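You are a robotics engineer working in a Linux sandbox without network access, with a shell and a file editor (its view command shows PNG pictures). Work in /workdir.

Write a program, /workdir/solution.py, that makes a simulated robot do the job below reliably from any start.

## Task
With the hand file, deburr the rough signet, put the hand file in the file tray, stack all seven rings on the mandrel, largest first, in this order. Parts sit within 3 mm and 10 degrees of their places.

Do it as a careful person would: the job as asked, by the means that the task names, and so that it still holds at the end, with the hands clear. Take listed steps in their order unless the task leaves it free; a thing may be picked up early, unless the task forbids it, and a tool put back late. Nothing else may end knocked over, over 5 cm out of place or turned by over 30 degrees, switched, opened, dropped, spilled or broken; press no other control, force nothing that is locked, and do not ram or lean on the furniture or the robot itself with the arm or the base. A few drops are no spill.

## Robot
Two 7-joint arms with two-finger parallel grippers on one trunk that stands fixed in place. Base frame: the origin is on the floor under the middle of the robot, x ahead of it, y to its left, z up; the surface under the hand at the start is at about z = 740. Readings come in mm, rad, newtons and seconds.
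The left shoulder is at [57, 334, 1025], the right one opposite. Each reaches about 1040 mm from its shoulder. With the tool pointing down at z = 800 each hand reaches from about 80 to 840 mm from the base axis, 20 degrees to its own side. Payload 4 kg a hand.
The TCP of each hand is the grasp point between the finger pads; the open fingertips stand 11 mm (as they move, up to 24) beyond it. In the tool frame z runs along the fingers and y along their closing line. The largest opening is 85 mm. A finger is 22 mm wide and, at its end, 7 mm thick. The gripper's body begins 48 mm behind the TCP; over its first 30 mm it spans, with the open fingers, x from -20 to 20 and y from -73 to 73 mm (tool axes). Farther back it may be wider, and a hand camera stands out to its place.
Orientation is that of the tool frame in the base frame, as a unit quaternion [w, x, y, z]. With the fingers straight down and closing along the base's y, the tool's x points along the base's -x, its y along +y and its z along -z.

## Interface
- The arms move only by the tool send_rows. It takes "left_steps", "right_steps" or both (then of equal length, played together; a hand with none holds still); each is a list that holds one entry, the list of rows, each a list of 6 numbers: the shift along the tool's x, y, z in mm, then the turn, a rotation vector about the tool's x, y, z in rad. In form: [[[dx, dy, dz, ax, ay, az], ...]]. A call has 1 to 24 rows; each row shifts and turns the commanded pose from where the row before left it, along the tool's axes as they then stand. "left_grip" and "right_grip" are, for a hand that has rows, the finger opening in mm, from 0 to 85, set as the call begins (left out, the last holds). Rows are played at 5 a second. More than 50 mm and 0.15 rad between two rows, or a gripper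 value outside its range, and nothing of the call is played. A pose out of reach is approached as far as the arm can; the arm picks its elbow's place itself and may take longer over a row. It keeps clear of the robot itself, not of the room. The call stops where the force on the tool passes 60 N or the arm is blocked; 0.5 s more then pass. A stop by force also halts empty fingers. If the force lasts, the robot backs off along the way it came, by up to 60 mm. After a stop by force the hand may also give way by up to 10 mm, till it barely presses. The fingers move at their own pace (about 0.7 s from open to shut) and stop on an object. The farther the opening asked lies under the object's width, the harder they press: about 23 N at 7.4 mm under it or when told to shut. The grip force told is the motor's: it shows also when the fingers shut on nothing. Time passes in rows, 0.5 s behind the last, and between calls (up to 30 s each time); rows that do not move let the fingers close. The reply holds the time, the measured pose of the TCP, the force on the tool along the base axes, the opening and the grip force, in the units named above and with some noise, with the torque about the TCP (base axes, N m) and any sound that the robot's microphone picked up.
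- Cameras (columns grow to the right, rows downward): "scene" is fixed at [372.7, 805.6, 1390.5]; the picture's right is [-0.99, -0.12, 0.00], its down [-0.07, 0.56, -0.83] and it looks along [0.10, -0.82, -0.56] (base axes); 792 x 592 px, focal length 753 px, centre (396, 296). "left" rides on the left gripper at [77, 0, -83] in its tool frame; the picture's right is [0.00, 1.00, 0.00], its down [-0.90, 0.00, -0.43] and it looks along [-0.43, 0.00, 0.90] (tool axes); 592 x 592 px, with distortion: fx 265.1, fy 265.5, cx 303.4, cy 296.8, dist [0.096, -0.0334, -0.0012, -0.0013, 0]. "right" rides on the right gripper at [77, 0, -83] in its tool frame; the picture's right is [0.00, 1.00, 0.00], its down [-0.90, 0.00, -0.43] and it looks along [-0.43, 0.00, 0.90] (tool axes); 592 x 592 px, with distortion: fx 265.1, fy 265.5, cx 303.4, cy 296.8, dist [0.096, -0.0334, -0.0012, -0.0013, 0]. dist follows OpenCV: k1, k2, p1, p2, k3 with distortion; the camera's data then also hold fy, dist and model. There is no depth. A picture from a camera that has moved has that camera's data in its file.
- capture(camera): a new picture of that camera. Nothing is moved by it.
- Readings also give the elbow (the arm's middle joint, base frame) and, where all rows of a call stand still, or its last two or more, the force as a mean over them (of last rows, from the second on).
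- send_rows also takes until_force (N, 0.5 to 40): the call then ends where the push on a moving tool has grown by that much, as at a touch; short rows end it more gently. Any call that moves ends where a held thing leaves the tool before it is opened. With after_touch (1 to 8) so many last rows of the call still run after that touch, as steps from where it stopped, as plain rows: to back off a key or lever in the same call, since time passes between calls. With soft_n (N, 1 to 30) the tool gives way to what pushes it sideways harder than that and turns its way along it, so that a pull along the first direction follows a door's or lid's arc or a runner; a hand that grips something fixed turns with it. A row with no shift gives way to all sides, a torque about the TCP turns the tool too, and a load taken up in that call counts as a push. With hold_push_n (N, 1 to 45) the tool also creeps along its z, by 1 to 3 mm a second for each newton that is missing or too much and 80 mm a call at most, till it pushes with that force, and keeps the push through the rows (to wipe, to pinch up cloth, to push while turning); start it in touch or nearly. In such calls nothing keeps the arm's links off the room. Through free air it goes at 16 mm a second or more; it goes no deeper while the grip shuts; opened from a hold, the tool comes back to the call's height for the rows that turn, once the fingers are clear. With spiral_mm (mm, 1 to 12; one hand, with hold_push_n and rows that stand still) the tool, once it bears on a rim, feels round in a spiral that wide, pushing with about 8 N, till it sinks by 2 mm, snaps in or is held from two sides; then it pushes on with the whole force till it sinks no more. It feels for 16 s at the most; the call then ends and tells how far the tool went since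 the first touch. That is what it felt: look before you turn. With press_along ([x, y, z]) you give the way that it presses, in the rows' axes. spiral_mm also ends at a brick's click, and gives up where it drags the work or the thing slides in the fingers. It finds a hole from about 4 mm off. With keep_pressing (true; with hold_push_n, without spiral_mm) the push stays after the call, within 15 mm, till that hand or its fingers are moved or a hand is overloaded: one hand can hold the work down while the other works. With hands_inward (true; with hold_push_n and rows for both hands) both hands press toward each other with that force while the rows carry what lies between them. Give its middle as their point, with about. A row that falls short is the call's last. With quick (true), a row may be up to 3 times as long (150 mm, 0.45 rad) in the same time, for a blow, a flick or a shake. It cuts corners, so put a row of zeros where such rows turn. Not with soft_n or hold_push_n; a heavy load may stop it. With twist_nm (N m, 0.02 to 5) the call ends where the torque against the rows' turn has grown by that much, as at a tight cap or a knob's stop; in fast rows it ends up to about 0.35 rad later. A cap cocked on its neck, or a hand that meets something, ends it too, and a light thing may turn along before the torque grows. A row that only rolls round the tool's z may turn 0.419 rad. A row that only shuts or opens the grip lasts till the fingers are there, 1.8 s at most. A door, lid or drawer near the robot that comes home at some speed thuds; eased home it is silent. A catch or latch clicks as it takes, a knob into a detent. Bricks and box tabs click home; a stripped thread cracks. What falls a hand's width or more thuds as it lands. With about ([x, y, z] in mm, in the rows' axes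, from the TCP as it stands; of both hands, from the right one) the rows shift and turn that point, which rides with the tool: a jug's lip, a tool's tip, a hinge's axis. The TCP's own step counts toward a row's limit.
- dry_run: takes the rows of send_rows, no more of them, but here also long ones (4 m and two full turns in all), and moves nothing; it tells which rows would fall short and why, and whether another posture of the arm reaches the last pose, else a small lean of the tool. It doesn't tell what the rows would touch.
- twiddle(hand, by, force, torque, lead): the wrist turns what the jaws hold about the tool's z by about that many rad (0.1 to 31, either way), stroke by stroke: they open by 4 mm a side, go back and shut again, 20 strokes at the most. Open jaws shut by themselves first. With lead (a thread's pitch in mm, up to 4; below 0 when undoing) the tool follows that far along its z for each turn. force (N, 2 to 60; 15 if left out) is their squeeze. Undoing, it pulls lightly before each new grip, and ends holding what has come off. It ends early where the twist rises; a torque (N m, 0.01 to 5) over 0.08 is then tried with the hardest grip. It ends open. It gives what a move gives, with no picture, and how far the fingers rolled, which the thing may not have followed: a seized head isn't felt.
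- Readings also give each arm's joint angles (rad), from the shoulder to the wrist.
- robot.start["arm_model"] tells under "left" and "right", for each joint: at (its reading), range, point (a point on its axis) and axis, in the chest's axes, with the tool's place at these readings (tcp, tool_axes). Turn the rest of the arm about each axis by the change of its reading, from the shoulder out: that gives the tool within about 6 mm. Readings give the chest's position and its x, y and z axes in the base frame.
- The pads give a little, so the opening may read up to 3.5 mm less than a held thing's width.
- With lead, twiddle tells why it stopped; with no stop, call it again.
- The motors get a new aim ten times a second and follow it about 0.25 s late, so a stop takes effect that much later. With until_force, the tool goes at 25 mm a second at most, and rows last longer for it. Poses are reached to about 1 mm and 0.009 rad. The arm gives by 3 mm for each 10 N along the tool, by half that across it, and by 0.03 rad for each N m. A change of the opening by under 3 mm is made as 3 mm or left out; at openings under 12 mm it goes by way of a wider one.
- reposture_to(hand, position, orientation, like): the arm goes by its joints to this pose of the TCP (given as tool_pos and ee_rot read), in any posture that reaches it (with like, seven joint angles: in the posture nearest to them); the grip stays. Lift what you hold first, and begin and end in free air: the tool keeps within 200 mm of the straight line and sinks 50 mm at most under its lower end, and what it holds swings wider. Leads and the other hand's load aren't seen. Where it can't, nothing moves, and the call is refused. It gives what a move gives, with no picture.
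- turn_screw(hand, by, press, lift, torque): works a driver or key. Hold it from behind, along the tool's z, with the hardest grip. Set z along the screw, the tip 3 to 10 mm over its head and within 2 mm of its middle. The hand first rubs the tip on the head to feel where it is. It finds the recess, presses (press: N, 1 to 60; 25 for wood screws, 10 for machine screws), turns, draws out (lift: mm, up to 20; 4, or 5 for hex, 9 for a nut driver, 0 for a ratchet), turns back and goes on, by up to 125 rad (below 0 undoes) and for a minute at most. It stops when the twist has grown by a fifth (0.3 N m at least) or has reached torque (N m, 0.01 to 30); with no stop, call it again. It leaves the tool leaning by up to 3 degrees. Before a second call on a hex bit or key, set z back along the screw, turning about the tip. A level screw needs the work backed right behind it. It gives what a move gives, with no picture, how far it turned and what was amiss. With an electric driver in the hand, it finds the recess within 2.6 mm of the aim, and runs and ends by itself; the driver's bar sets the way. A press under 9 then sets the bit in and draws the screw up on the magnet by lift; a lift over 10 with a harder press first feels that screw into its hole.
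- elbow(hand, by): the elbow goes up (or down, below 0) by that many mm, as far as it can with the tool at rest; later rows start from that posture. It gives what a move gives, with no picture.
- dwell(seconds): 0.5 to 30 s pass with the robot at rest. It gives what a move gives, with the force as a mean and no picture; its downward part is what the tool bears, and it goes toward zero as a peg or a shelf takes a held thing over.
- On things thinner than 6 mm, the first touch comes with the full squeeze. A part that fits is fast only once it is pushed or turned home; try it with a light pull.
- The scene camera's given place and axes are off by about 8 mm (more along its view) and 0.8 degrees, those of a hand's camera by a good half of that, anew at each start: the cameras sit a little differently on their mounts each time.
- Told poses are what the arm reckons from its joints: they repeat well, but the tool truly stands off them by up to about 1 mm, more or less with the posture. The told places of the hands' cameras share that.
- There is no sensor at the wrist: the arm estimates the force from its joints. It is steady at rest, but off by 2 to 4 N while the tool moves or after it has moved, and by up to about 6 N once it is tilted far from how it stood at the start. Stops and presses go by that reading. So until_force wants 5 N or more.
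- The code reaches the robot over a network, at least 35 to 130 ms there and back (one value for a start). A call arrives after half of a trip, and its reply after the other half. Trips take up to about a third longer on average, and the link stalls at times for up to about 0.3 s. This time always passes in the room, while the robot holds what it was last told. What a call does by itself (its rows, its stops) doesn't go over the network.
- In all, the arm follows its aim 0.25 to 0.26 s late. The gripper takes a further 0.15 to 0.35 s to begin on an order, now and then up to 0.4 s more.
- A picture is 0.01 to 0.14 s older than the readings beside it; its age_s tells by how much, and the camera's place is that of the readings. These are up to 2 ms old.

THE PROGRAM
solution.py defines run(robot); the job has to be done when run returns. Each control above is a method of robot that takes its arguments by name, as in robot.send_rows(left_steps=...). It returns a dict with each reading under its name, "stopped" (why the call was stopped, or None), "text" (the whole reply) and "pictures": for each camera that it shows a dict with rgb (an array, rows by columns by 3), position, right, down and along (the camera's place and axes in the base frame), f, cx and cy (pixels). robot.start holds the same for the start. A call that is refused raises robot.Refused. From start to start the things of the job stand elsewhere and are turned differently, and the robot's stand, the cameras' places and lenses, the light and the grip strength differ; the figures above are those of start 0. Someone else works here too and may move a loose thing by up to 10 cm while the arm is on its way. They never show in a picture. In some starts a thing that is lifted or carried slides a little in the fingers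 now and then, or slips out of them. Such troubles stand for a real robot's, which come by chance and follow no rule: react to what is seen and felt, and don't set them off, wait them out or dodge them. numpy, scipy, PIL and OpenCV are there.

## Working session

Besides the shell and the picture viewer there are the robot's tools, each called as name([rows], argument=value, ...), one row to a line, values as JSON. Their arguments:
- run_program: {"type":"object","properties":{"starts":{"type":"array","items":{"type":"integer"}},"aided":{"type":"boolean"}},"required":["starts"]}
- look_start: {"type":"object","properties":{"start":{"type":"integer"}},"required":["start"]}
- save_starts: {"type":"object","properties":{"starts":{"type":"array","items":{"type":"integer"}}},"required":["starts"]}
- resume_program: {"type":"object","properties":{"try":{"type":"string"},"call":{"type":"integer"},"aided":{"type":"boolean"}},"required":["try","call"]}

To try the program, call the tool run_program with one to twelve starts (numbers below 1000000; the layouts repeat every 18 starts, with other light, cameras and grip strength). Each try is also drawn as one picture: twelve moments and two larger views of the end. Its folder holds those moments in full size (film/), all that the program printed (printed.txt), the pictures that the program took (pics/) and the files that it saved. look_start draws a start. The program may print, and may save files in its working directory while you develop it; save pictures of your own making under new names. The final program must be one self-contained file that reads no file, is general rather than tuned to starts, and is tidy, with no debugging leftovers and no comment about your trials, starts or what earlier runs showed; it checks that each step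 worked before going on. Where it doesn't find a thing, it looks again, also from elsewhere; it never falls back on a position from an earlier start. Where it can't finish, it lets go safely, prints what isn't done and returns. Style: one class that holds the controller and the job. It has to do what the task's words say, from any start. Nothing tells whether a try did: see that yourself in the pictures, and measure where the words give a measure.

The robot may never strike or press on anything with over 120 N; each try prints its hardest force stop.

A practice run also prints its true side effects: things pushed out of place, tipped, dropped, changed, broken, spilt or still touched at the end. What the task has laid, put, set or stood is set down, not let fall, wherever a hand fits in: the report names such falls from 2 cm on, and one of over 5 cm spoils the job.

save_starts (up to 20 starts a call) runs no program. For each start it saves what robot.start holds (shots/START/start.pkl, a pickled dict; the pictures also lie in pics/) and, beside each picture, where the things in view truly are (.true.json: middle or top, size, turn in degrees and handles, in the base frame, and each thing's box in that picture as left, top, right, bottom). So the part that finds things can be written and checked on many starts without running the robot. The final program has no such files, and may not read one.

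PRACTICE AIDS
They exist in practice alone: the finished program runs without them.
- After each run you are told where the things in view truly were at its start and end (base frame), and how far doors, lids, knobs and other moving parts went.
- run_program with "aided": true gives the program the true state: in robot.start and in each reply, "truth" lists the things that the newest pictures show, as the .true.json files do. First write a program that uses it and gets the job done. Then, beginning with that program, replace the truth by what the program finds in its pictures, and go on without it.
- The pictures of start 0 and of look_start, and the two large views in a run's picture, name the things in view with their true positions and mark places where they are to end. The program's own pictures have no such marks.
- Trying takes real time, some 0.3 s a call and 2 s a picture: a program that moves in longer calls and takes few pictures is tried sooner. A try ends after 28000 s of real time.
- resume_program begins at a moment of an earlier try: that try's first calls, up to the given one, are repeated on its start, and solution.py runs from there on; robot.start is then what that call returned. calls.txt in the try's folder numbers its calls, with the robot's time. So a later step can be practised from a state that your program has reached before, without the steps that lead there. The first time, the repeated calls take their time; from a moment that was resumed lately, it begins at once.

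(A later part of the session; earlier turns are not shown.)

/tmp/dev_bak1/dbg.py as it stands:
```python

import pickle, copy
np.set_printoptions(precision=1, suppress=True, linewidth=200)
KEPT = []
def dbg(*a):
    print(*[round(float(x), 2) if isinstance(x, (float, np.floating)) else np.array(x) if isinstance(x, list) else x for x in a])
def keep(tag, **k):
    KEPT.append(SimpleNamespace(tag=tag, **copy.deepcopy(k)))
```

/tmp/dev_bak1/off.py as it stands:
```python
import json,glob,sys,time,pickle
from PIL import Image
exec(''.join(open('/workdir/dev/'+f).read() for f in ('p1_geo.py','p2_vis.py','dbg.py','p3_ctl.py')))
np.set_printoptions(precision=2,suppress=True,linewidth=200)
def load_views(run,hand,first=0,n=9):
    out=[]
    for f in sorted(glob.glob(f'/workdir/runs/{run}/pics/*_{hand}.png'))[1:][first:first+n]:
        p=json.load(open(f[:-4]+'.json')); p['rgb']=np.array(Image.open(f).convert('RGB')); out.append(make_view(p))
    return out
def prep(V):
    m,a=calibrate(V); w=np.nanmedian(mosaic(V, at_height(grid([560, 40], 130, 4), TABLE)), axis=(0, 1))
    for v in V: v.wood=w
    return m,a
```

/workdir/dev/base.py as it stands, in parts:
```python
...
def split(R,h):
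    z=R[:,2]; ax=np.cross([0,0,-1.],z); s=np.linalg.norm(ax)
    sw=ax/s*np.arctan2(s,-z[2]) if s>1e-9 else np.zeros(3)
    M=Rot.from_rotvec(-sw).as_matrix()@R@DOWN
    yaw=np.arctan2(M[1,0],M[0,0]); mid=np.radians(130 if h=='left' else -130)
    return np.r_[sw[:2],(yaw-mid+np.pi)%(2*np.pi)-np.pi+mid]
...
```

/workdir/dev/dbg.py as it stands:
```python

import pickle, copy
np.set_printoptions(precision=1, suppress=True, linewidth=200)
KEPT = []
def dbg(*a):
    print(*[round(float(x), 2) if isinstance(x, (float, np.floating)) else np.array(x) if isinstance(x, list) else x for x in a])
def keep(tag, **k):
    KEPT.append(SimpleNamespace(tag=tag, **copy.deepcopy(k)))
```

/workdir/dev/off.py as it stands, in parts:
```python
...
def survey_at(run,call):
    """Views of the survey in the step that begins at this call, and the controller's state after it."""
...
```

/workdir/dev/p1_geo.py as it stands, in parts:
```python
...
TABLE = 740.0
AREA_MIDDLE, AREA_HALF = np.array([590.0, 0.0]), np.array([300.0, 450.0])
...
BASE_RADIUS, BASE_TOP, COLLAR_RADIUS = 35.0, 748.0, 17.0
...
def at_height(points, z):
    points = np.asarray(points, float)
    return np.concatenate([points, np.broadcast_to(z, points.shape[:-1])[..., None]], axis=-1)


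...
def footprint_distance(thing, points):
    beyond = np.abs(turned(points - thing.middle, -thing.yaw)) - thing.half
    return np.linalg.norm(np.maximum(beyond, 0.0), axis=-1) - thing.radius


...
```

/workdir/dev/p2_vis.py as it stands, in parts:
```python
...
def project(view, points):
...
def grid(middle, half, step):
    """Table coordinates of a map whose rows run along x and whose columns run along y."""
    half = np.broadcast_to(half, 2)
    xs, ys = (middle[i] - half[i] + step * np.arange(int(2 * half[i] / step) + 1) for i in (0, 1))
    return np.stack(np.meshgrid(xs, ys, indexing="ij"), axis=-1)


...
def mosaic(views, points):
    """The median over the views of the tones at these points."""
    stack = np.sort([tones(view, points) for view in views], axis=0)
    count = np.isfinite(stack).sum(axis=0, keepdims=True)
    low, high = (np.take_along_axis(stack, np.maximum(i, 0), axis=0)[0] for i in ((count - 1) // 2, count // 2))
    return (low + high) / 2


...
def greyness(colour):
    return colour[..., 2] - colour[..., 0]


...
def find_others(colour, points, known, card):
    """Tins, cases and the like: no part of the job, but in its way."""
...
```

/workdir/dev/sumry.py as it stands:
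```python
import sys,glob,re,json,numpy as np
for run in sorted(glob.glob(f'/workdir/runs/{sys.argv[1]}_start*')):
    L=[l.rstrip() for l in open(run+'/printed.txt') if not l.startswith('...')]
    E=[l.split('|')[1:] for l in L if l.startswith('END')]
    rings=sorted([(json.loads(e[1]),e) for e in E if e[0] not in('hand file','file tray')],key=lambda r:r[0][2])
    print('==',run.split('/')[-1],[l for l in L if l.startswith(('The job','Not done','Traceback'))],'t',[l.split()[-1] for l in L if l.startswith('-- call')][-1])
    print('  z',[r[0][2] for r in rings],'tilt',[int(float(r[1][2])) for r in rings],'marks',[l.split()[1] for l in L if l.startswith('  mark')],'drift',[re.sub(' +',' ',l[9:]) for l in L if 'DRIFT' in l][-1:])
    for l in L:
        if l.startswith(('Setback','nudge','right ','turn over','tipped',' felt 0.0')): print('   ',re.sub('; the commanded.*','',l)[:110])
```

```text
truly, at the end (base frame, mm): hand file middle [430.0, 90.0, 752.0], turned 90.0 degrees; rough signet middle [635.0, 110.0, 796.0], turned -89.0 degrees; file tray top [430.0, 90.0, 744.0], turned -90.0 degrees; filigree ring middle [635.0, 110.0, 767.0], turned 19.0 degrees; filigree ring middle [635.0, 110.0, 782.0], turned 29.0 degrees; filigree ring middle [635.0, 110.0, 810.0], turned 88.0 degrees; plain band middle [635.0, 110.0, 824.0], turned 4.0 degrees; filigree ring middle [635.0, 110.0, 838.0], turned -77.0 degrees; filigree ring middle [635.0, 110.0, 852.0], turned -91.0 degrees; brooch case middle [520.0, 415.0, 754.0], turned -84.0 degrees; teal box right lid wing middle [441.0, 587.0, 741.0], turned to 0.0 degrees (shut 90.0, open 0.0); silver casket middle [563.0, -540.0, 772.0], turned -90.0 degrees; velvet liner middle [570.0, -388.0, 754.0], turned 1.0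 degrees; teal box lid flap middle [560.0, 489.0, 741.0], turned to 0.0 degrees (shut 90.0, open 0.0); tin middle [620.0, 415.0, 752.0], turned -90.0 degrees; teal box lid middle [560.0, 590.0, 741.0], turned to 0.0 degrees (shut 90.0, open 0.0)
truly, parts that move: teal box lid flap turns from 90 (shut) to 0 (open) degrees: 0 at the start, 0 to 0 on the way, 0 at the end; teal box right lid wing turns from 90 (shut) to 0 (open) degrees: 0 at the start, 0 to 0 on the way, 0 at the end; teal box lid turns from 90 (shut) to 0 (open) degrees: 0 at the start, 0 to 0 on the way, 0 at the end; teal box right back ear turns from 90 (shut) to 0 (open) degrees: 0 at the start, 0 to 0 on the way, 0 at the end; teal box left lid wing turns from 90 (shut) to 0 (open) degrees: 0 at the start, 0 to 0 on the way, 0 at the end
......................................................................................................................................................................................................................................................................................................................................................................................................................................................................................................................................................................................................................................................................................................................................................................................................................................................................................................................................................................................................................................................................................................................................................................................................................................................................................................................................................................................................................................................................................................................................................................................................................................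.............................................................................................................................................................................................................................................................................................................................................................................................................................................................................................................................................................................................................................................................................................................................................................................................................................................................................................................................................................

start 214: the program ran to its end; ended at 1176 s after 783 calls; force stops 0; side effects: none; picture: runs/038_start214/film.png
truly, at the start (base frame, mm): hand file middle [660.0, 2.0, 748.0], turned 87.0 degrees; rough signet middle [402.0, 120.0, 745.0], turned -23.0 degrees; file tray top [395.0, -98.0, 744.0], turned 103.0 degrees; filigree ring middle [501.0, -118.0, 745.0], turned -177.0 degrees; filigree ring middle [552.0, -94.0, 745.0], turned 71.0 degrees; filigree ring middle [547.0, 84.0, 745.0], turned 41.0 degrees; plain band middle [479.0, 117.0, 745.0], turned 35.0 degrees; filigree ring middle [639.0, -148.0, 745.0], turned 19.0 degrees; filigree ring middle [599.0, -119.0, 745.0], turned 85.0 degrees; brooch case middle [470.0, 265.0, 754.0], turned -84.0 degrees; file tray middle [395.0, -98.0, 747.0], turned 103.0 degrees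; tin middle [570.0, 265.0, 752.0], turned -90.0 degrees; casket lid middle [525.0, -425.0, 756.0], turned -2.0 degrees; teal box lid flap middle [510.0, 339.0, 741.0], turned to 0.0 degrees (shut 90.0, open 0.0); teal box right lid wing middle [391.0, 437.0, 741.0], turned to 0.0 degrees (shut 90.0, open 0.0); teal box lid middle [510.0, 440.0, 741.0], turned to 0.0 degrees (shut 90.0, open 0.0)
truly, at the end (base frame, mm): hand file middle [395.0, -99.0, 752.0], turned 103.0 degrees; rough signet middle [585.0, -41.0, 796.0], turned -90.0 degrees; file tray top [395.0, -98.0, 744.0], turned 103.0 degrees; filigree ring middle [585.0, -40.0, 767.0], turned 177.0 degrees; filigree ring middle [585.0, -40.0, 782.0], turned 76.0 degrees; filigree ring middle [585.0, -40.0, 810.0], turned 35.0 degrees; plain band middle [585.0, -40.0, 824.0], turned 21.0 degrees; filigree ring middle [599.0, -119.0, 745.0], turned 85.0 degrees; teal box right lid wing middle [391.0, 437.0, 741.0], turned to 0.0 degrees (shut 90.0, open 0.0); teal box lid middle [510.0, 440.0, 741.0], turned to 0.0 degrees (shut 90.0, open 0.0); casket lid middle [525.0, -425.0, 756.0], turned -2.0 degrees; velvet liner middle [520.0, -538.0, 754.0], turned 1.0 degrees; teal box lid flap middle [510.0, 339.0, 741.0], turned to 0.0 degrees (shut 90.0, open 0.0); brooch case middle [470.0, 265.0, 754.0], turned -84.0 degrees; silver casket middle [513.0, -690.0, 772.0], turned -90.0 degrees; tin middle [570.0, 265.0, 752.0], turned -90.0 degrees
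truly, parts that move: teal box lid flap turns from 90 (shut) to 0 (open) degrees: 0 at the start, 0 to 0 on the way, 0 at the end; teal box right lid wing turns from 90 (shut) to 0 (open) degrees: 0 at the start, 0 to 0 on the way, 0 at the end; teal box lid turns from 90 (shut) to 0 (open) degrees: 0 at the start, 0 to 0 on the way, 0 at the end; teal box right back ear turns from 90 (shut) to 0 (open) degrees: 0 at the start, 0 to 0 on the way, 0 at the end; teal box back wall turns from 90 (shut) to 0 (open) degrees: -0 at the start, -0 to -0 on the way, -0 at the end; teal box left lid wing turns from 90 (shut) to 0 (open) degrees: 0 at the start, 0 to 0 on the way, 0 at the end; teal box left back ear turns from 90 (shut) to 0 (open) degrees: 0 at the start, 0 to 0 on the way, 0 at the end
........................................................................................................................................................................................................................................................................................................................................................................................................................................................................................................................................................................................................................................................................................................................................................................................................................................................................................................................................................................................................................................................................................................................................................................................................................................................................................................................................................................................................................................................................................................................................................................................................................................................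...........................................................................................................................................................................................................................................................................................................................................................................................................................................................................................................................................................................................................................................................................................................................................................................................................................................................................................................................................
```

```bash
cd /workdir && python dev/sumry.py 038 | cut -c1-260; echo; head -30 runs/038_start209/printed.txt | cut -c1-220
```

```text
== 038_start200 ['The job is done.'] t 1673.2
  z [767.0, 782.0, 796.0, 810.0, 824.0, 838.0, 852.0] tilt [0, 1, 1, 1, 1, 1, 1] marks ['-0.1', '0.79', '-0.11', '0.01', '0.13', '-0.19', '-0.05'] drift ['[-16.5 0.5]']
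    Setback: the right hand was stopped: stopped in row 6 (right hand): the held thing left the tool
    Setback: the signet's upper rim shows no burr.
    turn over right [ 500.8 -130.5  778.6  108.8   55. ]
    right 2 left [456.4  78.7 767.6 -30.   12. ]
    Setback: the right hand was stopped: stopped in row 4 (right hand): the held thing left the tool
    Setback: the file does not lie on the burr.
    Setback: the file does not lie on the burr.
    Setback: the file does not lie on the burr.
    Setback: the right hand was stopped: stopped in row 1 (right hand): the held thing left the tool
    Setback: a ring is no longer as it was seen.
     felt 0.0 23.2 23.5
== 038_start202 ['The job is done.'] t 458.6
  z [767.0, 782.0, 796.0, 810.0, 824.0, 838.0, 852.0] tilt [0, 1, 1, 0, 1, 1, 0] marks ['0.75', '0.01', '0.02'] drift ['[-7.8 -0.3]']
== 038_start203 ['The job is done.'] t 441.7
  z [767.0, 782.0, 796.0, 810.0, 824.0, 838.0, 852.0] tilt [0, 1, 0, 1, 0, 1, 1] marks ['0.68', '-0.07', '-0.08'] drift ['[-4.9 0.1]']
== 038_start205 ['The job is done.'] t 396.4
  z [767.0, 782.0, 796.0, 810.0, 824.0, 838.0, 852.0] tilt [0, 1, 1, 1, 1, 1, 1] marks ['0.85', '-0.11', '-0.04'] drift ['[-1.2 -0.1]']
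== 038_start206 ['The job is done.'] t 499.6
  z [767.0, 782.0, 796.0, 810.0, 824.0, 838.0, 852.0] tilt [0, 1, 1, 1, 0, 0, 0] marks ['0.76', '-0.04', '0.08'] drift ['[-2. -0.1]']
    Setback: a ring is no longer as it was seen.
== 038_start207 ['The job is done.'] t 485.1
  z [767.0, 782.0, 796.0, 810.0, 824.0, 838.0, 852.0] tilt [0, 1, 1, 1, 1, 1, 0] marks ['0.75', '0.13', '-0.02'] drift ['[-5.1 -0.2]']
== 038_start209 ['Not done: the signet is not deburred; the file is not in its tray; 0 of 7 rings are stacked.'] t 765.0
  z [745.0, 745.0, 745.0, 745.0, 745.0, 745.0, 745.0] tilt [0, 0, 0, 0, 0, 0, 0] marks [] drift []
    Setback: there is no room for filing.
    Setback: there is no room for filing.
    Setback: there is no room for filing.
    Setback: there is no room for filing.
    Setback: there is no room for filing.
    Setback: there is no room for filing.
    Setback: there is no room for filing.
    Setback: there is no room for filing.
    Setback: there is no room for filing.
    Setback: there is no room for filing.
    Setback: there is no room for filing.
    Setback: there is no room for filing.
== 038_start210 ['The job is done.'] t 573.5
  z [767.0, 782.0, 796.0, 810.0, 824.0, 838.0, 852.0] tilt [0, 1, 1, 1, 1, 1, 0] marks ['0.56', '-0.07', '-0.14'] drift ['[-2.3 0.6]']
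    Setback: a ring is no longer as it was seen.
== 038_start213 ['The job is done.'] t 591.5
  z [767.0, 782.0, 796.0, 810.0, 824.0, 838.0, 852.0] tilt [0, 1, 1, 1, 0, 1, 1] marks ['0.51', '-0.01'] drift ['[-9.6 -0.7]']
    Setback: the right hand's load no longer sits in the fingers as it did.
== 038_start214 ['Not done: 5 of 7 rings are stacked.'] t 1161.5
  z [745.0, 750.0, 767.0, 782.0, 796.0, 810.0, 824.0] tilt [0, 90, 0, 1, 1, 1, 0] marks ['0.6', '-0.0', '0.04'] drift ['[-3.8 -0.1]']
    Setback: the right hand was stopped: stopped in row 9 (right hand): the held thing left the tool
    tipped 0.20@390,-212,t90,y0 0.19@347,8,t30,y5 0.25@288,-3,t90,y60 0.34@772,-256,t90,y90
    Setback: a thing lies where no hand can get at it.
    tipped 0.25@783,-255,t90,y80 0.18@346,5,t90,y0 0.16@390,-212,t90,y0 0.28@289,-1,t90,y90
     felt 0.0 15.6 19.38
    Setback: ring 6 was not found.
    tipped 0.23@781,-254,t90,y100 0.14@397,-212,t30,y90 0.18@344,5,t90,y10 0.28@770,-256,t90,y95
     felt 0.0 15.6 19.38
    Setback: ring 6 was not found.
    tipped 0.33@780,-254,t90,y90 0.15@399,-220,t90,y115 0.16@345,4,t30,y280 0.25@758,-254,t90,y95
    Setback: a thing lies where no hand can get at it.
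    tipped 0.16@382,-220,t90,y0 0.19@790,-255,t90,y85 0.26@763,-255,t90,y95 0.18@350,1,t30,y0
     felt 0.0 15.6 19.38
    Setback: ring 6 was not found.
    tipped 0.17@396,-213,t90,y160 0.18@344,5,t90,y10 0.29@779,-255,t90,y75 0.25@290,-2,t90,y90
     felt 0.0 15.6 19.38
    Setback: ring 6 was not found.
    tipped 0.25@795,-197,t90,y55 0.23@812,-217,t90,y60 0.15@383,-220,t90,y0 0.26@756,-254,t90,y80
     felt 0.0 15.6 19.38
    Setback: ring 6 was not found.
    tipped 0.23@797,-254,t90,y90 0.15@397,-212,t30,y120 0.17@348,1,t30,y10 0.30@774,-254,t90,y90

-- call 0 t 0.0
cal left [ 3.6 -0.7 -3.9  0.9 -2.   0.6] 859 [ 634.2 -139.9] [5.2 5.1 4.7]
cal right [-0.9  4.9  5.4 -0.3  0.7 -0. ] 843 [ 634.  -138.5] [5.2 5.  4.7]
rings 0:0.97@533,1 1:0.99@730,-95 2:0.99@651,-54 3:0.99@621,-204 4:0.98@741,-5 5:0.98@732,94 6:0.94@587,-262
map [-101.    0.] [800.6  -0.1] [ 429.1 -159.3   90. ] [ 710.  -285.3  -63.9] [[ 621.  168.]
 [ 519.  170.]
 [ 517. -161.]
 [ 520. -115.]]
-- call 48 t 64.1
Setback: there is no room for filing.
-- call 48 t 64.1
rings 0:0.98@533,1 1:0.99@730,-95 2:0.99@651,-54 3:0.99@621,-204 4:0.98@741,-5 5:0.98@732,94 6:0.92@587,-262
map [-101.    0.] [800.8  -0.1] [ 429.  -159.4   90. ] [ 710.1 -285.2  -63.9] [[ 620.  168.]
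 [ 519.  167.]
 [ 527. -121.]
 [ 520. -164.]]
-- call 95 t 139.1
Setback: there is no room for filing.
-- call 95 t 139.1
rings 0:0.97@532,1 1:0.99@730,-95 2:0.99@651,-54 3:0.99@621,-204 4:0.98@741,-5 5:0.98@732,94 6:0.93@587,-262
map [-101.    0.] [801.   -0.1] [ 429.  -159.3   90. ] [ 709.  -283.   -63.7] [[ 623.  167.]
 [ 519.  168.]
 [ 520. -149.]
 [ 530. -110.]]
-- call 142 t 201.7
Setback: there is no room for filing.
-- call 142 t 201.7
rings 0:0.95@533,1 1:0.97@730,-95 2:0.98@651,-54 3:0.99@621,-204 4:0.95@741,-5 5:0.92@732,94 6:0.94@587,-262
map [-101.    0.] [801.3  -0.1] [ 429.  -159.2   90. ] [ 709.4 -284.1  -63.9] [[ 621.  168.]
 [ 520.  170.]
```

```bash
cd /workdir && grep -v "stroked\|pressed\|eased\|opened\|regrip\|felt\|^\.\.\.\." runs/038_start214/printed.txt | cut -c1-200 | tail -90
```

```text
stack 4 right [477.9 109.4 767.9  90.   33. ] 75.0
 seen [ 1.   0.7 -0. ] [-0.3 -0.1] 0.0 [ 0.1  1.  -0.8  1.6  0.3  0.4  0.8]
 grip 20.4 -0.7 34.7 [ 0.2 -0.5  0.6  0.3 -0.1]
 inhand 20.4 0.56 [0.  1.5] base 0.56 [-0.1  0.2] [-0.3  0.8 -0.9  1.6  0.2  0.6  0.8]
 seat True 0.5 [0.2 0.1] [1.2 2.9 2.4] 20.4
-- call 255 t 431.0
stack 5 right [ 634.5 -154.5  767.9   60.    33. ] 75.0
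 seen [1.  0.8] [ 0.5 -0.7] 0.0 [-0.4  0.9 -0.7  1.7  0.3  0.3  0.8]
 grip 19.7 0.32 34.7 [ 0.   0.6  0.2 -0.   0.2]
Setback: the right hand was stopped: stopped in row 9 (right hand): the held thing left the tool; the commanded pose is now the measured one.
-- call 263 t 441.9
tipped 0.20@390,-212,t90,y0 0.19@347,8,t30,y5 0.25@288,-3,t90,y60 0.34@772,-256,t90,y90
rings 5:0.34@772,-256 6:0.97@598,-119
map [-101.    1.] [746.2  -0. ] [393.9 -98.6 102.5] [393.7 -98.5 102.7] [[469. 266.]
 [570. 268.]]
-- call 311 t 502.5
 stowed (array([0. , 0.1]), np.float64(0.10560955546952755))
-- call 314 t 514.2
Setback: a thing lies where no hand can get at it.
-- call 314 t 514.2
tipped 0.25@783,-255,t90,y80 0.18@346,5,t90,y0 0.16@390,-212,t90,y0 0.28@289,-1,t90,y90
rings 6:0.98@598,-120
map [-101.    1.] [746.  -0.] [394.  -98.6 102.6] [393.8 -98.6 102.7] [[467. 266.]
 [570. 268.]]
-- call 360 t 572.7
 stowed (array([0.2, 0.1]), np.float64(0.04481130353332219))
-- call 363 t 584.8
Setback: ring 6 was not found.
-- call 386 t 614.9
tipped 0.23@781,-254,t90,y100 0.14@397,-212,t30,y90 0.18@344,5,t90,y10 0.28@770,-256,t90,y95
rings 6:0.98@598,-120
map [-101.    1.] [746.3  -0. ] [394.  -98.7 102.6] [393.9 -99.  102.7] [[467. 266.]
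 [570. 268.]]
-- call 434 t 675.2
 stowed (array([0.3, 0.2]), np.float64(0.050475558101965134))
-- call 437 t 687.1
Setback: ring 6 was not found.
-- call 460 t 716.4
tipped 0.33@780,-254,t90,y90 0.15@399,-220,t90,y115 0.16@345,4,t30,y280 0.25@758,-254,t90,y95
rings 5:0.33@780,-254 6:0.99@598,-120
map [-101.    1.] [745.9  -0. ] [394.1 -98.6 102.5] [393.8 -98.9 102.6] [[467. 265.]
 [569. 270.]]
-- call 508 t 776.6
 stowed (array([-0.1,  0.1]), np.float64(0.04129280732541929))
-- call 511 t 789.3
Setback: a thing lies where no hand can get at it.
-- call 511 t 789.3
tipped 0.16@382,-220,t90,y0 0.19@790,-255,t90,y85 0.26@763,-255,t90,y95 0.18@350,1,t30,y0
rings 6:0.98@598,-120
map [-101.    1.] [746.2  -0. ] [394.  -98.6 102.5] [393.8 -98.6 102.7] [[467. 266.]
 [568. 270.]]
-- call 557 t 849.6
 stowed (array([0.1, 0.1]), np.float64(0.03149468994337212))
-- call 560 t 861.6
Setback: ring 6 was not found.
-- call 583 t 891.5
tipped 0.17@396,-213,t90,y160 0.18@344,5,t90,y10 0.29@779,-255,t90,y75 0.25@290,-2,t90,y90
rings 6:0.98@598,-120
map [-101.    1.] [746.1  -0. ] [394.  -98.7 102.6] [393.7 -98.  102.7] [[467. 267.]
 [569. 268.]]
-- call 631 t 953.5
 stowed (array([0.2, 0.1]), np.float64(0.09624059591141076))
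-- call 634 t 966.1
Setback: ring 6 was not found.
-- call 657 t 995.6
tipped 0.25@795,-197,t90,y55 0.23@812,-217,t90,y60 0.15@383,-220,t90,y0 0.26@756,-254,t90,y80
rings 6:0.98@598,-120
map [-101.    1.] [746.2  -0. ] [394.1 -98.7 102.6] [393.7 -98.1 102.7] [[467. 267.]
 [568. 270.]]
-- call 705 t 1056.4
 stowed (array([0.2, 0.1]), np.float64(-0.012025964955796553))
-- call 708 t 1068.9
Setback: ring 6 was not found.
-- call 731 t 1098.6
tipped 0.23@797,-254,t90,y90 0.15@397,-212,t30,y120 0.17@348,1,t30,y10 0.30@774,-254,t90,y90
rings 6:0.98@598,-120
map [-101.    1.] [745.9  -0. ] [393.9 -98.7 102.5] [393.8 -98.9 102.7] [[468. 266.]
 [569. 270.]]
-- call 779 t 1161.5
 stowed (array([0.1, 0.1]), np.float64(0.05365769677001708))
Not done: 5 of 7 rings are stacked.
END|hand file|[395.0, -99.0, 752.0]|0|103.0|203.0
END|rough signet|[585.0, -41.0, 796.0]|1|-90.0|24.0
END|filigree ring|[585.0, -40.0, 767.0]|0|177.0|27.0
END|filigree ring|[585.0, -40.0, 782.0]|1|76.0|26.0
END|filigree ring|[585.0, -40.0, 810.0]|1|35.0|23.0
END|plain band|[585.0, -40.0, 824.0]|0|21.0|21.0
END|filigree ring|[964.0, -191.0, 750.0]|90|-2.0|20.0
END|filigree ring|[599.0, -119.0, 745.0]|0|85.0|18.0
END|file tray|[395.0, -98.0, 747.0]|0|103.0|254.0
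```

```bash
cd /workdir && ls runs/038_start214/film; cat > dev/t51.py <<'EOF'
exec(open('/workdir/dev/off.py').read())
j,V=survey_at('038_start214',263)
P=grid([700,0],[450,600],1.0)
c=mosaic(V,at_height(P,TABLE+5)); im=np.clip(np.exp(np.nan_to_num(c,nan=-3))*[150,130,100],0,255).astype(np.uint8)
cv2.circle(im,(600-191,964-250),16,(255,0,0),1)
Image.fromarray(im[::-1,::-1]).save('/tmp/a.png')
ims=[]
for v in V:
    px=project(v,np.array([964.,-191,750])); 
    if (px>0).all() and (px<592).all():
        r=v.rgb.copy(); cv2.circle(r,tuple(int(x) for x in px),14,(255,0,0),1); ims.append(r)
print(len(ims))
ims=ims[-6:]
Image.fromarray(np.vstack([np.hstack(ims[:3]),np.hstack(ims[3:6])])).save('/tmp/b.png')
EOF
python dev/t51.py
```

```text
00_0s.png
01_34s.png
02_87s.png
03_131s.png
04_186s.png
05_257s.png
06_406s.png
07_558s.png
08_726s.png
09_861s.png
10_1017s.png
11_1176s.png
8
```

View /tmp/b.png

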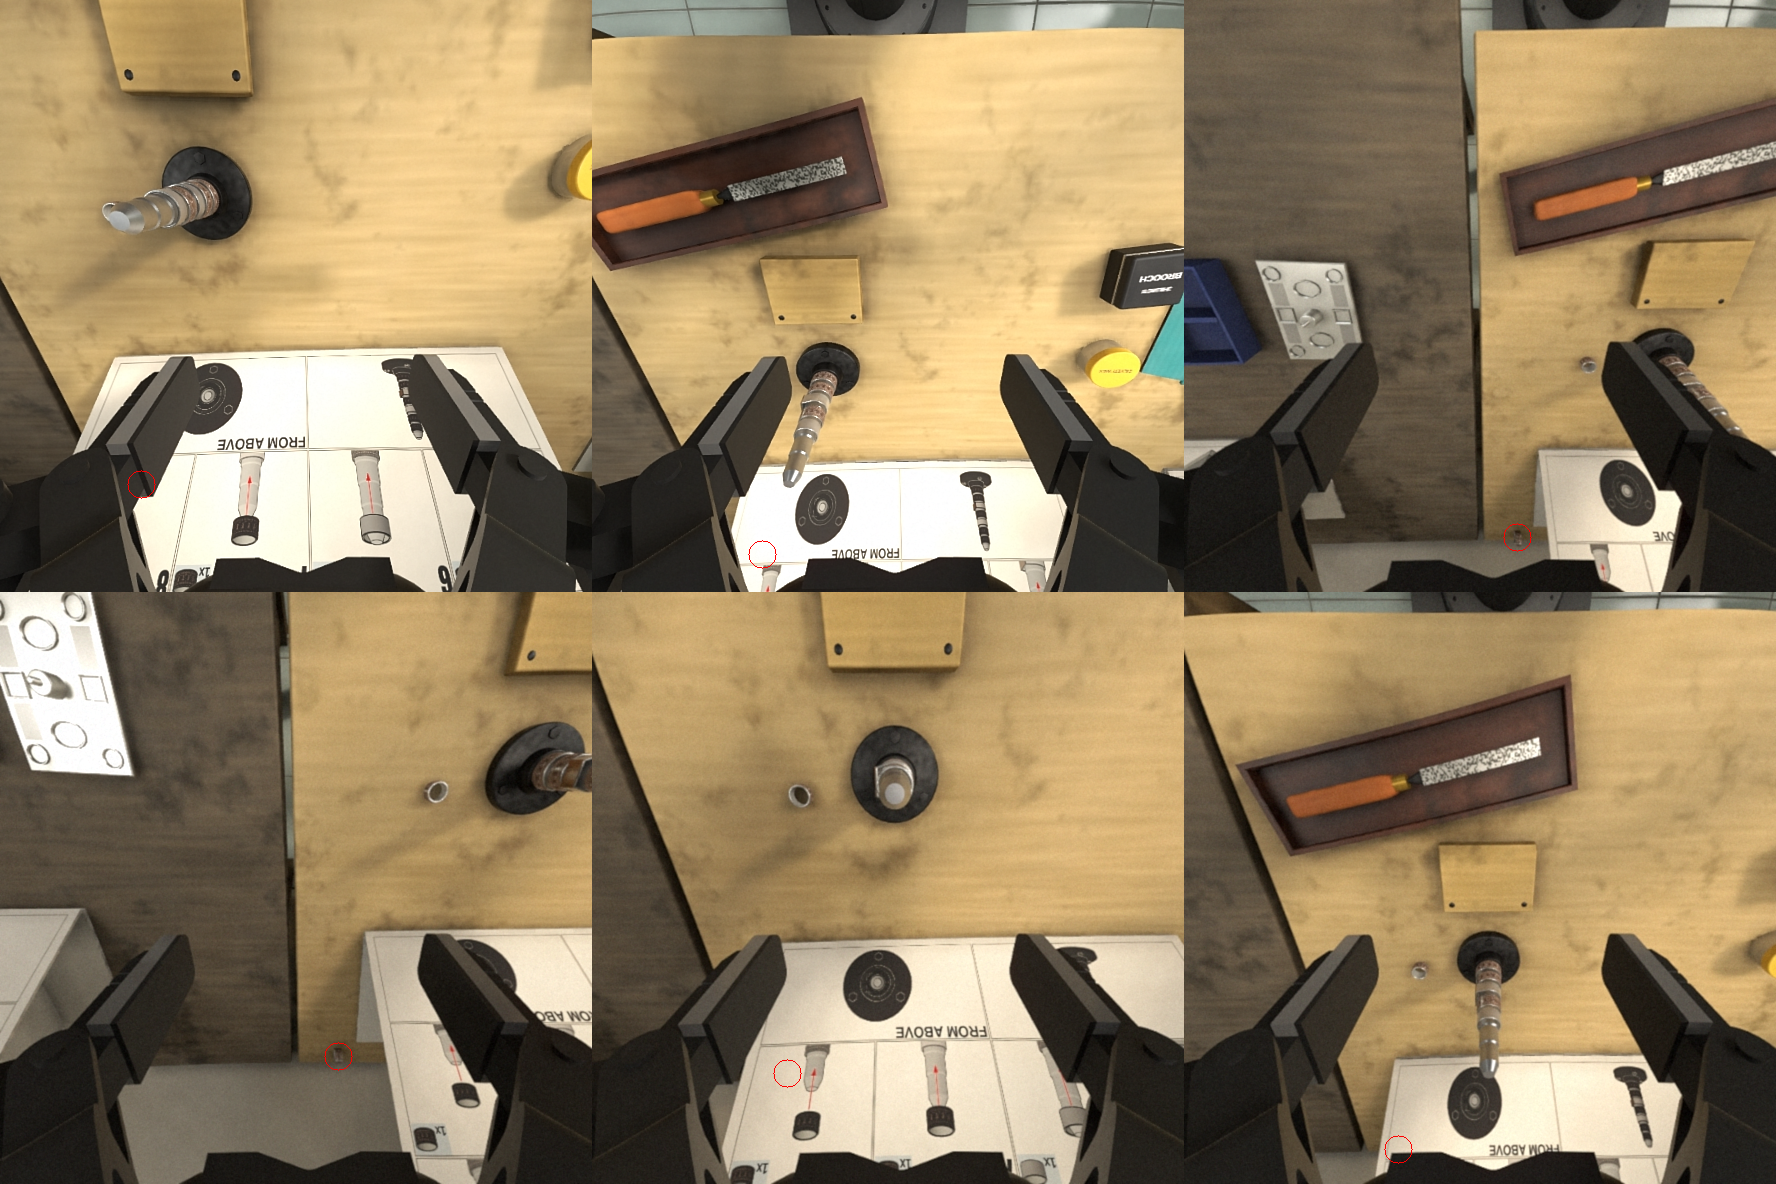

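View /workdir/runs/038_start214/film.png

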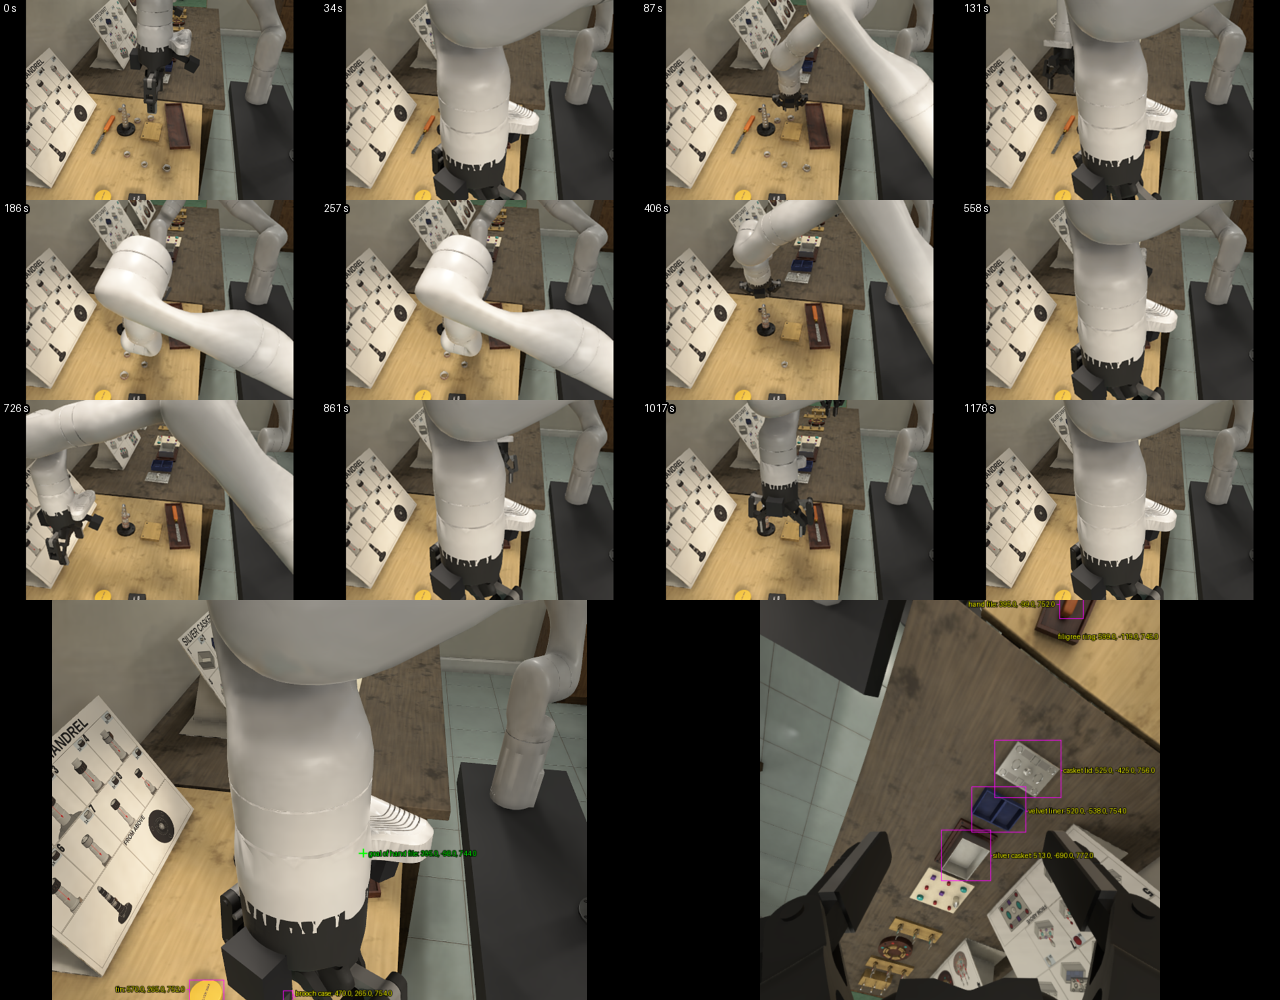

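```bash
cd /workdir && grep -v "stroked\|eased\|opened\|regrip\|felt\|^\.\.\.\.\|^rings\|^ \[" runs/038_start200/printed.txt | cut -c1-170 | sed -n 1,150p
```

```text
-- call 0 t 0.0
cal left [-2.2 -2.2 -1.4 -0.4 -1.4  0.1] 898 [585.6 -91. ] [5.4 5.2 4.8]
cal right [-0.6  1.5 -2.9  0.1 -0.7  2.1] 757 [585.3 -91.3] [5.4 5.2 4.9]
map [-101.    1.] [744.8   0.1] [ 380.3 -111.1   90. ] [ 537.9 -174.  -164.4] [[572. 219.]
-- call 48 t 64.7
move 2 right [351.  133.2 765.8 168.    0. ] to [ 493.5 -113.2] 108.0
 seen [-0.   0.2  0.7  0.2  0.   0.1  0.1] [-0.8 -0. ] -0.56 [ 0.7  0.9 -0.5  1.4  0.5  1.   1.6]
 grip 23.2 -0.3 21.6 [-0.6  0.2 -0.8 -0.2  0. ]
Setback: the right hand was stopped: stopped in row 6 (right hand): the held thing left the tool; the commanded pose is now the measured one.
-- call 55 t 91.9
   SIGNET [405.  35. 745.] 179 -89.0
map [-101.    1.] [744.9   0.1] [ 380.4 -111.1   90. ] [ 537.7 -173.9 -164.4] [[471. 216.]
-- call 103 t 151.9
move 2 right [405.6  36.6 767.6  91.3  12. ] to [ 493.5 -113.2] -72.0
 seen [ 0.1  0.7  0.8  0.3  0.  -0.   0.1] [0.3 0. ] 0.35 [ 0.7  0.7 -0.   1.8 -0.3  0.6  1.1]
 grip 23.2 -0.3 21.1 [ 0.3 -0.  -0.5 -0.3  0.1]
 set True [-0.1  0.  -0.3  0.1  0.1] [-0.5 -0.2  0.6] 23.2
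-- call 115 t 178.0
 file 0.98 [2.3 0.1] 0.03 [ 0.6  0.6  0.4  1.9 -0.7  0.4  0.6]
 grip 17.3 0.3 22.0 [ 0.2  0.2  0.3 -0.   0.1]
 set True [ 0.7 -0.   0.3 -0.  -0.2] [ 1.  -0.5 -0.4] 17.3
-- call 128 t 197.1
filing [ 580.  -265.5  765.8   15.6    0. ] -42.0 180 0.0
 file 0.95 [2.3 1.8] 0.28 [ 0.4  0.8  0.5  1.5 -0.4  1.   0.5]
 grip 17.3 0.3 21.9 [ 0.4  0.5  0.2 -0.2  0. ]
   DRIFT [-0.3 -0.1]
 seen [0.1 0.6 1.  0.2 0.1 0.1 0.1] [ 0.4 -1.1] 2.49 [ 0.5  0.9 -0.   2.  -2.2  0.8  2.9]
 grip 23.2 -0.3 22.1 [ 1.   0.3 -0.1 -0.   0.1]
   DRIFT [-0.3  0. ]
 burr 0 0.86 [0.4 0.4]
  mark -0.1
Setback: the signet's upper rim shows no burr.
-- call 144 t 220.2
 set True [ 0.8  0.1  0.6  0.  -0.2] [-0.2 -0.2  0.1] 17.3
map [-101.    1.] [744.8   0.1] [ 380.5 -111.1   90. ] [ 539.4 -280.7 -164. ] [[572. 216.]
-- call 201 t 299.3
turn over right [ 500.8 -130.5  778.6  108.8   55. ]
 seen [0.  0.7 1.  0.2 0.1 0.1 0.2] [ 0.1 -0.5] -0.26 [-0.4  1.1 -0.5  1.6 -0.5  1.   2.3]
 grip 23.2 -0.3 21.9 [-0.8 -0.1  0.3 -0.1  0.2]
 set True [-0.2 -0.2  3.  -0.2 -0. ] [ 1.4  0.7 -1. ] 23.2
right 2 left [456.4  78.7 767.6 -30.   12. ]
 grip 23.2 -5.8 21.9 [ 0.6 -0.4  0.1  0.2  0.4]
 set True [ 0.   0.6  1.  -0.2  0.1] [0.  0.2 1.3] 23.2
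-- call 224 t 348.9
   SIGNET [469.  89. 745.] 0 -150.0
map [-101.    1.] [744.8   0.1] [ 380.3 -111.2   90. ] [ 539.4 -280.7 -164. ] [[571. 218.]
-- call 272 t 409.4
move 2 right [468.9  90.2 767.6 118.2  12. ] to [ 502.5 -113.2] 18.0
 seen [0.2 0.7 1.  0.1 0.2 0.1 0.1] [-0.1  0.2] 2.57 [ 0.5  0.9 -0.4  1.3  0.1  0.9  1.2]
 grip 24.3 0.8 21.9 [-0.2 -0.4 -0.7  0.4  0.3]
 set True [ 0.8 -0.  -0.1  0.1  0.3] [ 0.3 -1.7  0.6] 24.3
-- call 283 t 433.9
filing [ 573.  -271.1  765.8   16.     0. ] -33.0 180 0.0
 file 0.93 [ 2.5 -0.4] -0.01 [ 0.3  0.7  0.3  1.6 -0.2  0.9  0.3]
 grip 17.3 0.3 22.1 [ 0.7 -0.1 -0.4 -0.2 -0.2]
   DRIFT [ 0.9 -0. ]
 seen [0.  0.6 1.  0.2 0.1 0.1 0.2] [ 0.3 -0.9] -0.05 [-0.1  1.2 -0.9  2.   0.  -0.3  1.1]
 grip 23.2 -0.3 21.8 [ 0.4 -0.4  0.1  0.1  0.1]
   DRIFT [ 0.8 -0.1]
 burr 0 0.83 [0.4 0.2]
  mark 0.79
 bout 8.97 [ 1.  -0.9  0. ]
  pressed [ 0.1  0.5 -0.8 -0.3 -0.6] [-1.9 -0.8  8.2]
Setback: the right hand was stopped: stopped in row 4 (right hand): the held thing left the tool; the commanded pose is now the measured one.
-- call 360 t 549.6
map [-101.    1.] [744.9   0.1] [ 380.5 -111.2   90. ] [ 574.6 -366.4  -68.7] [[571. 218.]
-- call 412 t 617.9
filing [ 558.2 -324.2  767.6  -68.7   12. ] -42.0 0 12.0
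 file 0.43 [-7.   0.6] 0.4 [ 0.7  0.9  1.   1.7 -0.7  0.9 -0.7]
 grip 16.7 -0.3 22.0 [ 0.2  0.8 -0.2 -0.1  0.2]
   DRIFT [123.1  -1.2]
 seen [0.1 0.7 1.  0.1 0.1 0.1 0.1] [-0.2  0.7] 3.55 [-0.1  1.2 -0.9  2.   0.1 -0.3  1. ]
 grip 23.2 -0.3 21.5 [ 0.2  0.2 -0.8 -0.   0.3]
   DRIFT [123.2  -1.2]
 burr 36 0.84 [0.  0.4]
  mark -0.11
 bout 10.02 [ 0.5 -0.2 -0.3]
  pressed [ 0.5  0.4 -7.2  0.2  0.1] [-1.9 -0.8  9.8]
Setback: the file does not lie on the burr.
-- call 432 t 658.0
 set True [-0.3  0.1  1.2 -0.1 -0.3] [ 0.4 -1.   0.4] 16.7
map [-101.    1.] [745.    0.1] [ 380.5 -111.2   90. ] [ 573.5 -365.2  -68.7] [[571. 218.]
-- call 491 t 740.0
filing [ 557.1 -323.1  767.6  -68.7   12. ] -42.0 0 12.0
 file 0.43 [-5.5  0.6] 0.17 [ 0.8  0.9  1.1  1.7 -0.7  0.9 -0.7]
 grip 16.7 -0.3 21.4 [ 0.3  0.1 -0.1  0.2 -0.1]
   DRIFT [121.7  -1.4]
 seen [0.1 0.5 1.  0.2 0.1 0.2 0.1] [-0.5  0.8] 0.59 [-0.1  1.1 -0.9  2.   0.2 -0.3  0.9]
 grip 23.2 -0.3 21.8 [ 0.4 -0.3  0.5 -0.2 -0. ]
   DRIFT [121.8  -1.3]
   SIGNET [ 504. -113.  759.] 1 107.0
 burr 36 0.84 [0.2 0.2]
  mark 0.01
 bout 10.12 [ 1.1 -2.4 -0.2]
  pressed [-0.4  0.4 -6.9 -0.2 -0. ] [-1.8 -2.5  9. ]
Setback: the file does not lie on the burr.
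-- call 511 t 778.8
 set True [ 0.2 -0.3  1.3 -0.1  0.1] [-0.6 -0.2  0.7] 16.7
   SIGNET [ 504. -113.  759.] 0 107.0
map [-101.    1.] [744.8   0.1] [ 380.4 -111.1   90. ] [ 573.5 -365.1  -68.9] [[571. 216.]
-- call 570 t 862.5
filing [ 557.2 -322.8  767.6  -68.9   12. ] -42.0 0 12.0
 file 0.43 [-5.3  0.7] 0.28 [ 0.8  0.9  1.1  1.7 -0.7  0.9 -0.7]
 grip 16.7 -0.3 21.6 [ 0.6  0.  -0.6  0.1 -0.1]
   DRIFT [122.1  -0.1]
 seen [0.  0.6 1.  0.2 0.1 0.1 0.1] [-0.7  0.8] -2.34 [-0.1  1.1 -0.9  2.   0.2 -0.3  0.9]
 grip 23.2 -0.3 21.4 [-0.5  0.6  0.1 -0.1  0.1]
   DRIFT [122.2  -0.1]
   SIGNET [ 503. -113.  759.] 1 107.0
 burr 36 0.85 [0.2 0.2]
  mark 0.13
 bout 10.32 [1.2 0.8 0. ]
  pressed [ 0.3  0.6 -7.3  0.3 -0.1] [-0.6  0.1  7.6]
Setback: the file does not lie on the burr.
-- call 590 t 901.2
 set True [ 0.6 -0.3  0.9  0.3 -0.1] [-0.4  1.1  0.1] 16.7
   SIGNET [ 503. -113.  759.] 0 107.0
map [-101.    1.] [744.6   0.1] [ 380.4 -111.2   90. ] [ 574.4 -365.3  -68.6] [[571. 216.]
-- call 649 t 984.0
filing [ 555.7 -317.6  768.2  -68.6   25. ] -42.0 0 25.0
 file 0.43 [-2.9  0.5] 0.18 [ 0.9  0.9  1.1  1.8 -0.6  0.8 -0.9]
 grip 16.7 -0.3 22.4 [ 0.7 -0.4 -0.4  0.4  0.1]
Setback: the right hand was stopped: stopped in row 1 (right hand): the held thing left the tool; the commanded pose is now the measured one.
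-- call 658 t 1006.1
map [-101.    1.] [744.8   0.1] [ 380.3 -111.1   90. ] [ 607.  -366.9  -87.6] [[571. 216.]
-- call 706 t 1063.7
filing [ 605.1 -321.7  767.6  -87.6   12. ] -42.0 0 12.0
 file 0.98 [-3.5  0.3] 0.02 [ 0.2  0.8  0.1  1.4  0.2  1.  -1.8]
 grip 17.3 0.3 21.8 [ 0.3 -0.  -0.2 -0.3  0. ]
   DRIFT [-4.3  0.2]
 seen [-0.   0.6  1.   0.1  0.1  0.1  0.1] [-0.2  0.9] -1.12 [-0.1  1.1 -0.9  2.   0.1 -0.3  1. ]
 grip 23.2 -0.3 21.9 [ 0.4  0.5 -0.6  0.  -0.2]
   DRIFT [-4.4  0.3]
 burr 36 0.86 [0.4 0.2]
  mark -0.19
 bout 9.52 [ 1.5 -0.7 -0.8]
  pressed [ 0.2 -0.4 -0.4  0.2  0.1] [ 0.2 -1.7  9.1]
   DRIFT [-16.5   0.5]
   SIGNET [ 504. -113.  759.] 2 106.0
 burr 72 0.87 [-0.2  0. ]
  mark -0.05
-- call 793 t 1202.3
stow right [ 380.3 -156.3  771.6   90.    12. ]
 set True [ 0.5 -0.  -0.3  0.2  0.1] [ 0.  -0.3  0.4] 17.3
   SIGNET [ 504. -113.  759.] 0 106.0
 stowed (array([-16.9,  -1.4]), np.float64(-0.38693163982992473))
-- call 802 t 1214.8
 file 1.0 [1.5 0.4] -0.16 [ 0.5  0.8 -0.7  1.6  0.5  0.6  0.3]
 grip 17.3 0.3 21.5 [ 0.6 -0.4  0.2 -0.  -0.3]
stow left [ 380.5 -146.3  772.1  -90.1   20. ]
```

```bash
cd /workdir && cat > dev/t52.py <<'EOF'
exec(open('/workdir/dev/off.py').read())
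ims=[]
for run in sorted(glob.glob('/workdir/runs/03[578]*_start*')):
    name=run.split('/')[-1]
    j,V=survey_at(name,0)
    points=grid(AREA_MIDDLE,AREA_HALF,1.0); colour=mosaic(V,at_height(points,BASE_TOP))
    g=greyness(colour); d=footprint_distance(j.block,points)
    old=find_others(colour,points,[t for t in (j.mandrel,j.tray,j.file) if t],j.card)
    new=find_others(colour,points,[t for t in (j.mandrel,j.block,j.tray,j.file) if t],j.card)
    print(name,'block grey',np.nanpercentile(g[d<=0],[5,50,95]),'round',np.nanpercentile(g[(d>5)&(d<40)],[5,50,95]),len(old),[tuple((o.middle-j.mandrel.middle).round().astype(int).tolist()) for o in new])
EOF
python dev/t52.py
```

```text
035_start0 block grey [-0.13 -0.11 -0.06] round [-0.01  0.02  0.15] 2 [(-14, 306), (-115, 310)]
035_start16 block grey [-0.15 -0.11 -0.07] round [-0.02  0.02  0.18] 2 [(-15, 309), (-113, 308)]
035_start2 block grey [-0.17 -0.13 -0.1 ] round [-0.04 -0.01  0.1 ] 2 [(-18, 310), (-116, 307)]
035_start5 block grey [-0.18 -0.13 -0.09] round [-0.05 -0.01  0.11] 2 [(-116, 309), (-13, 309)]
035_start7 block grey [-0.14 -0.11 -0.06] round [-0.02  0.02  0.14] 2 [(-114, 308), (-12, 309)]
035_start8 block grey [-0.16 -0.14 -0.11] round [-0.05 -0.02  0.09] 2 [(-14, 304), (-117, 306)]
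037_start100 block grey [-0.13 -0.1  -0.06] round [-0.01  0.02  0.12] 2 [(-116, 307), (-12, 309)]
037_start103 block grey [-0.15 -0.12 -0.09] round [-0.03 -0.    0.11] 2 [(-14, 306), (-114, 306)]
037_start104 block grey [-0.16 -0.12 -0.09] round [-0.05 -0.01  0.13] 2 [(-117, 307), (-14, 307)]
037_start107 block grey [-0.14 -0.12 -0.09] round [-0.55 -0.    0.13] 2 [(-14, 307), (-117, 305)]
037_start108 block grey [-0.13 -0.09 -0.04] round [-0.04  0.02  0.16] 2 [(-15, 307), (-115, 310)]
037_start109 block grey [-0.13 -0.1  -0.07] round [-0.02  0.01  0.11] 3 [(-112, 307), (-13, 308), (-100, -356)]
037_start111 block grey [-0.1  -0.08 -0.05] round [-0.    0.03  0.11] 3 [(-10, 308), (-118, 308), (-313, -364)]
037_start114 block grey [-0.13 -0.1  -0.07] round [-0.01  0.02  0.16] 2 [(-117, 307), (-15, 309)]
038_start200 block grey [-0.19 -0.12 -0.09] round [-0.04 -0.01  0.08] 2 [(-13, 310), (-115, 305)]
038_start202 block grey [-0.14 -0.1  -0.07] round [-0.02  0.02  0.13] 2 [(-117, 308), (-15, 309)]
038_start203 block grey [-0.19 -0.13 -0.1 ] round [-0.05 -0.01  0.1 ] 2 [(-117, 308), (-15, 307)]
038_start205 block grey [-0.13 -0.1  -0.06] round [-0.03  0.01  0.11] 2 [(-113, 306), (-14, 310)]
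038_start206 block grey [-0.16 -0.13 -0.1 ] round [-0.04 -0.01  0.09] 2 [(-15, 306), (-114, 304)]
038_start207 block grey [-0.13 -0.11 -0.08] round [-0.02  0.01  0.17] 2 [(-12, 306), (-109, 310)]
038_start209 block grey [-0.25 -0.22 -0.15] round [-0.15 -0.07  0.01] 4 [(-13, 307), (-115, 309)]
038_start210 block grey [-0.14 -0.11 -0.07] round [-0.03  0.01  0.13] 2 [(-15, 309), (-111, 308)]
038_start213 block grey [-0.12 -0.09 -0.05] round [-0.02  0.02  0.11] 3 [(-10, 309), (154, -459), (-120, 312)]
038_start214 block grey [-0.15 -0.12 -0.07] round [-0.04  0.01  0.17] 2 [(-117, 306), (-15, 311)]
```

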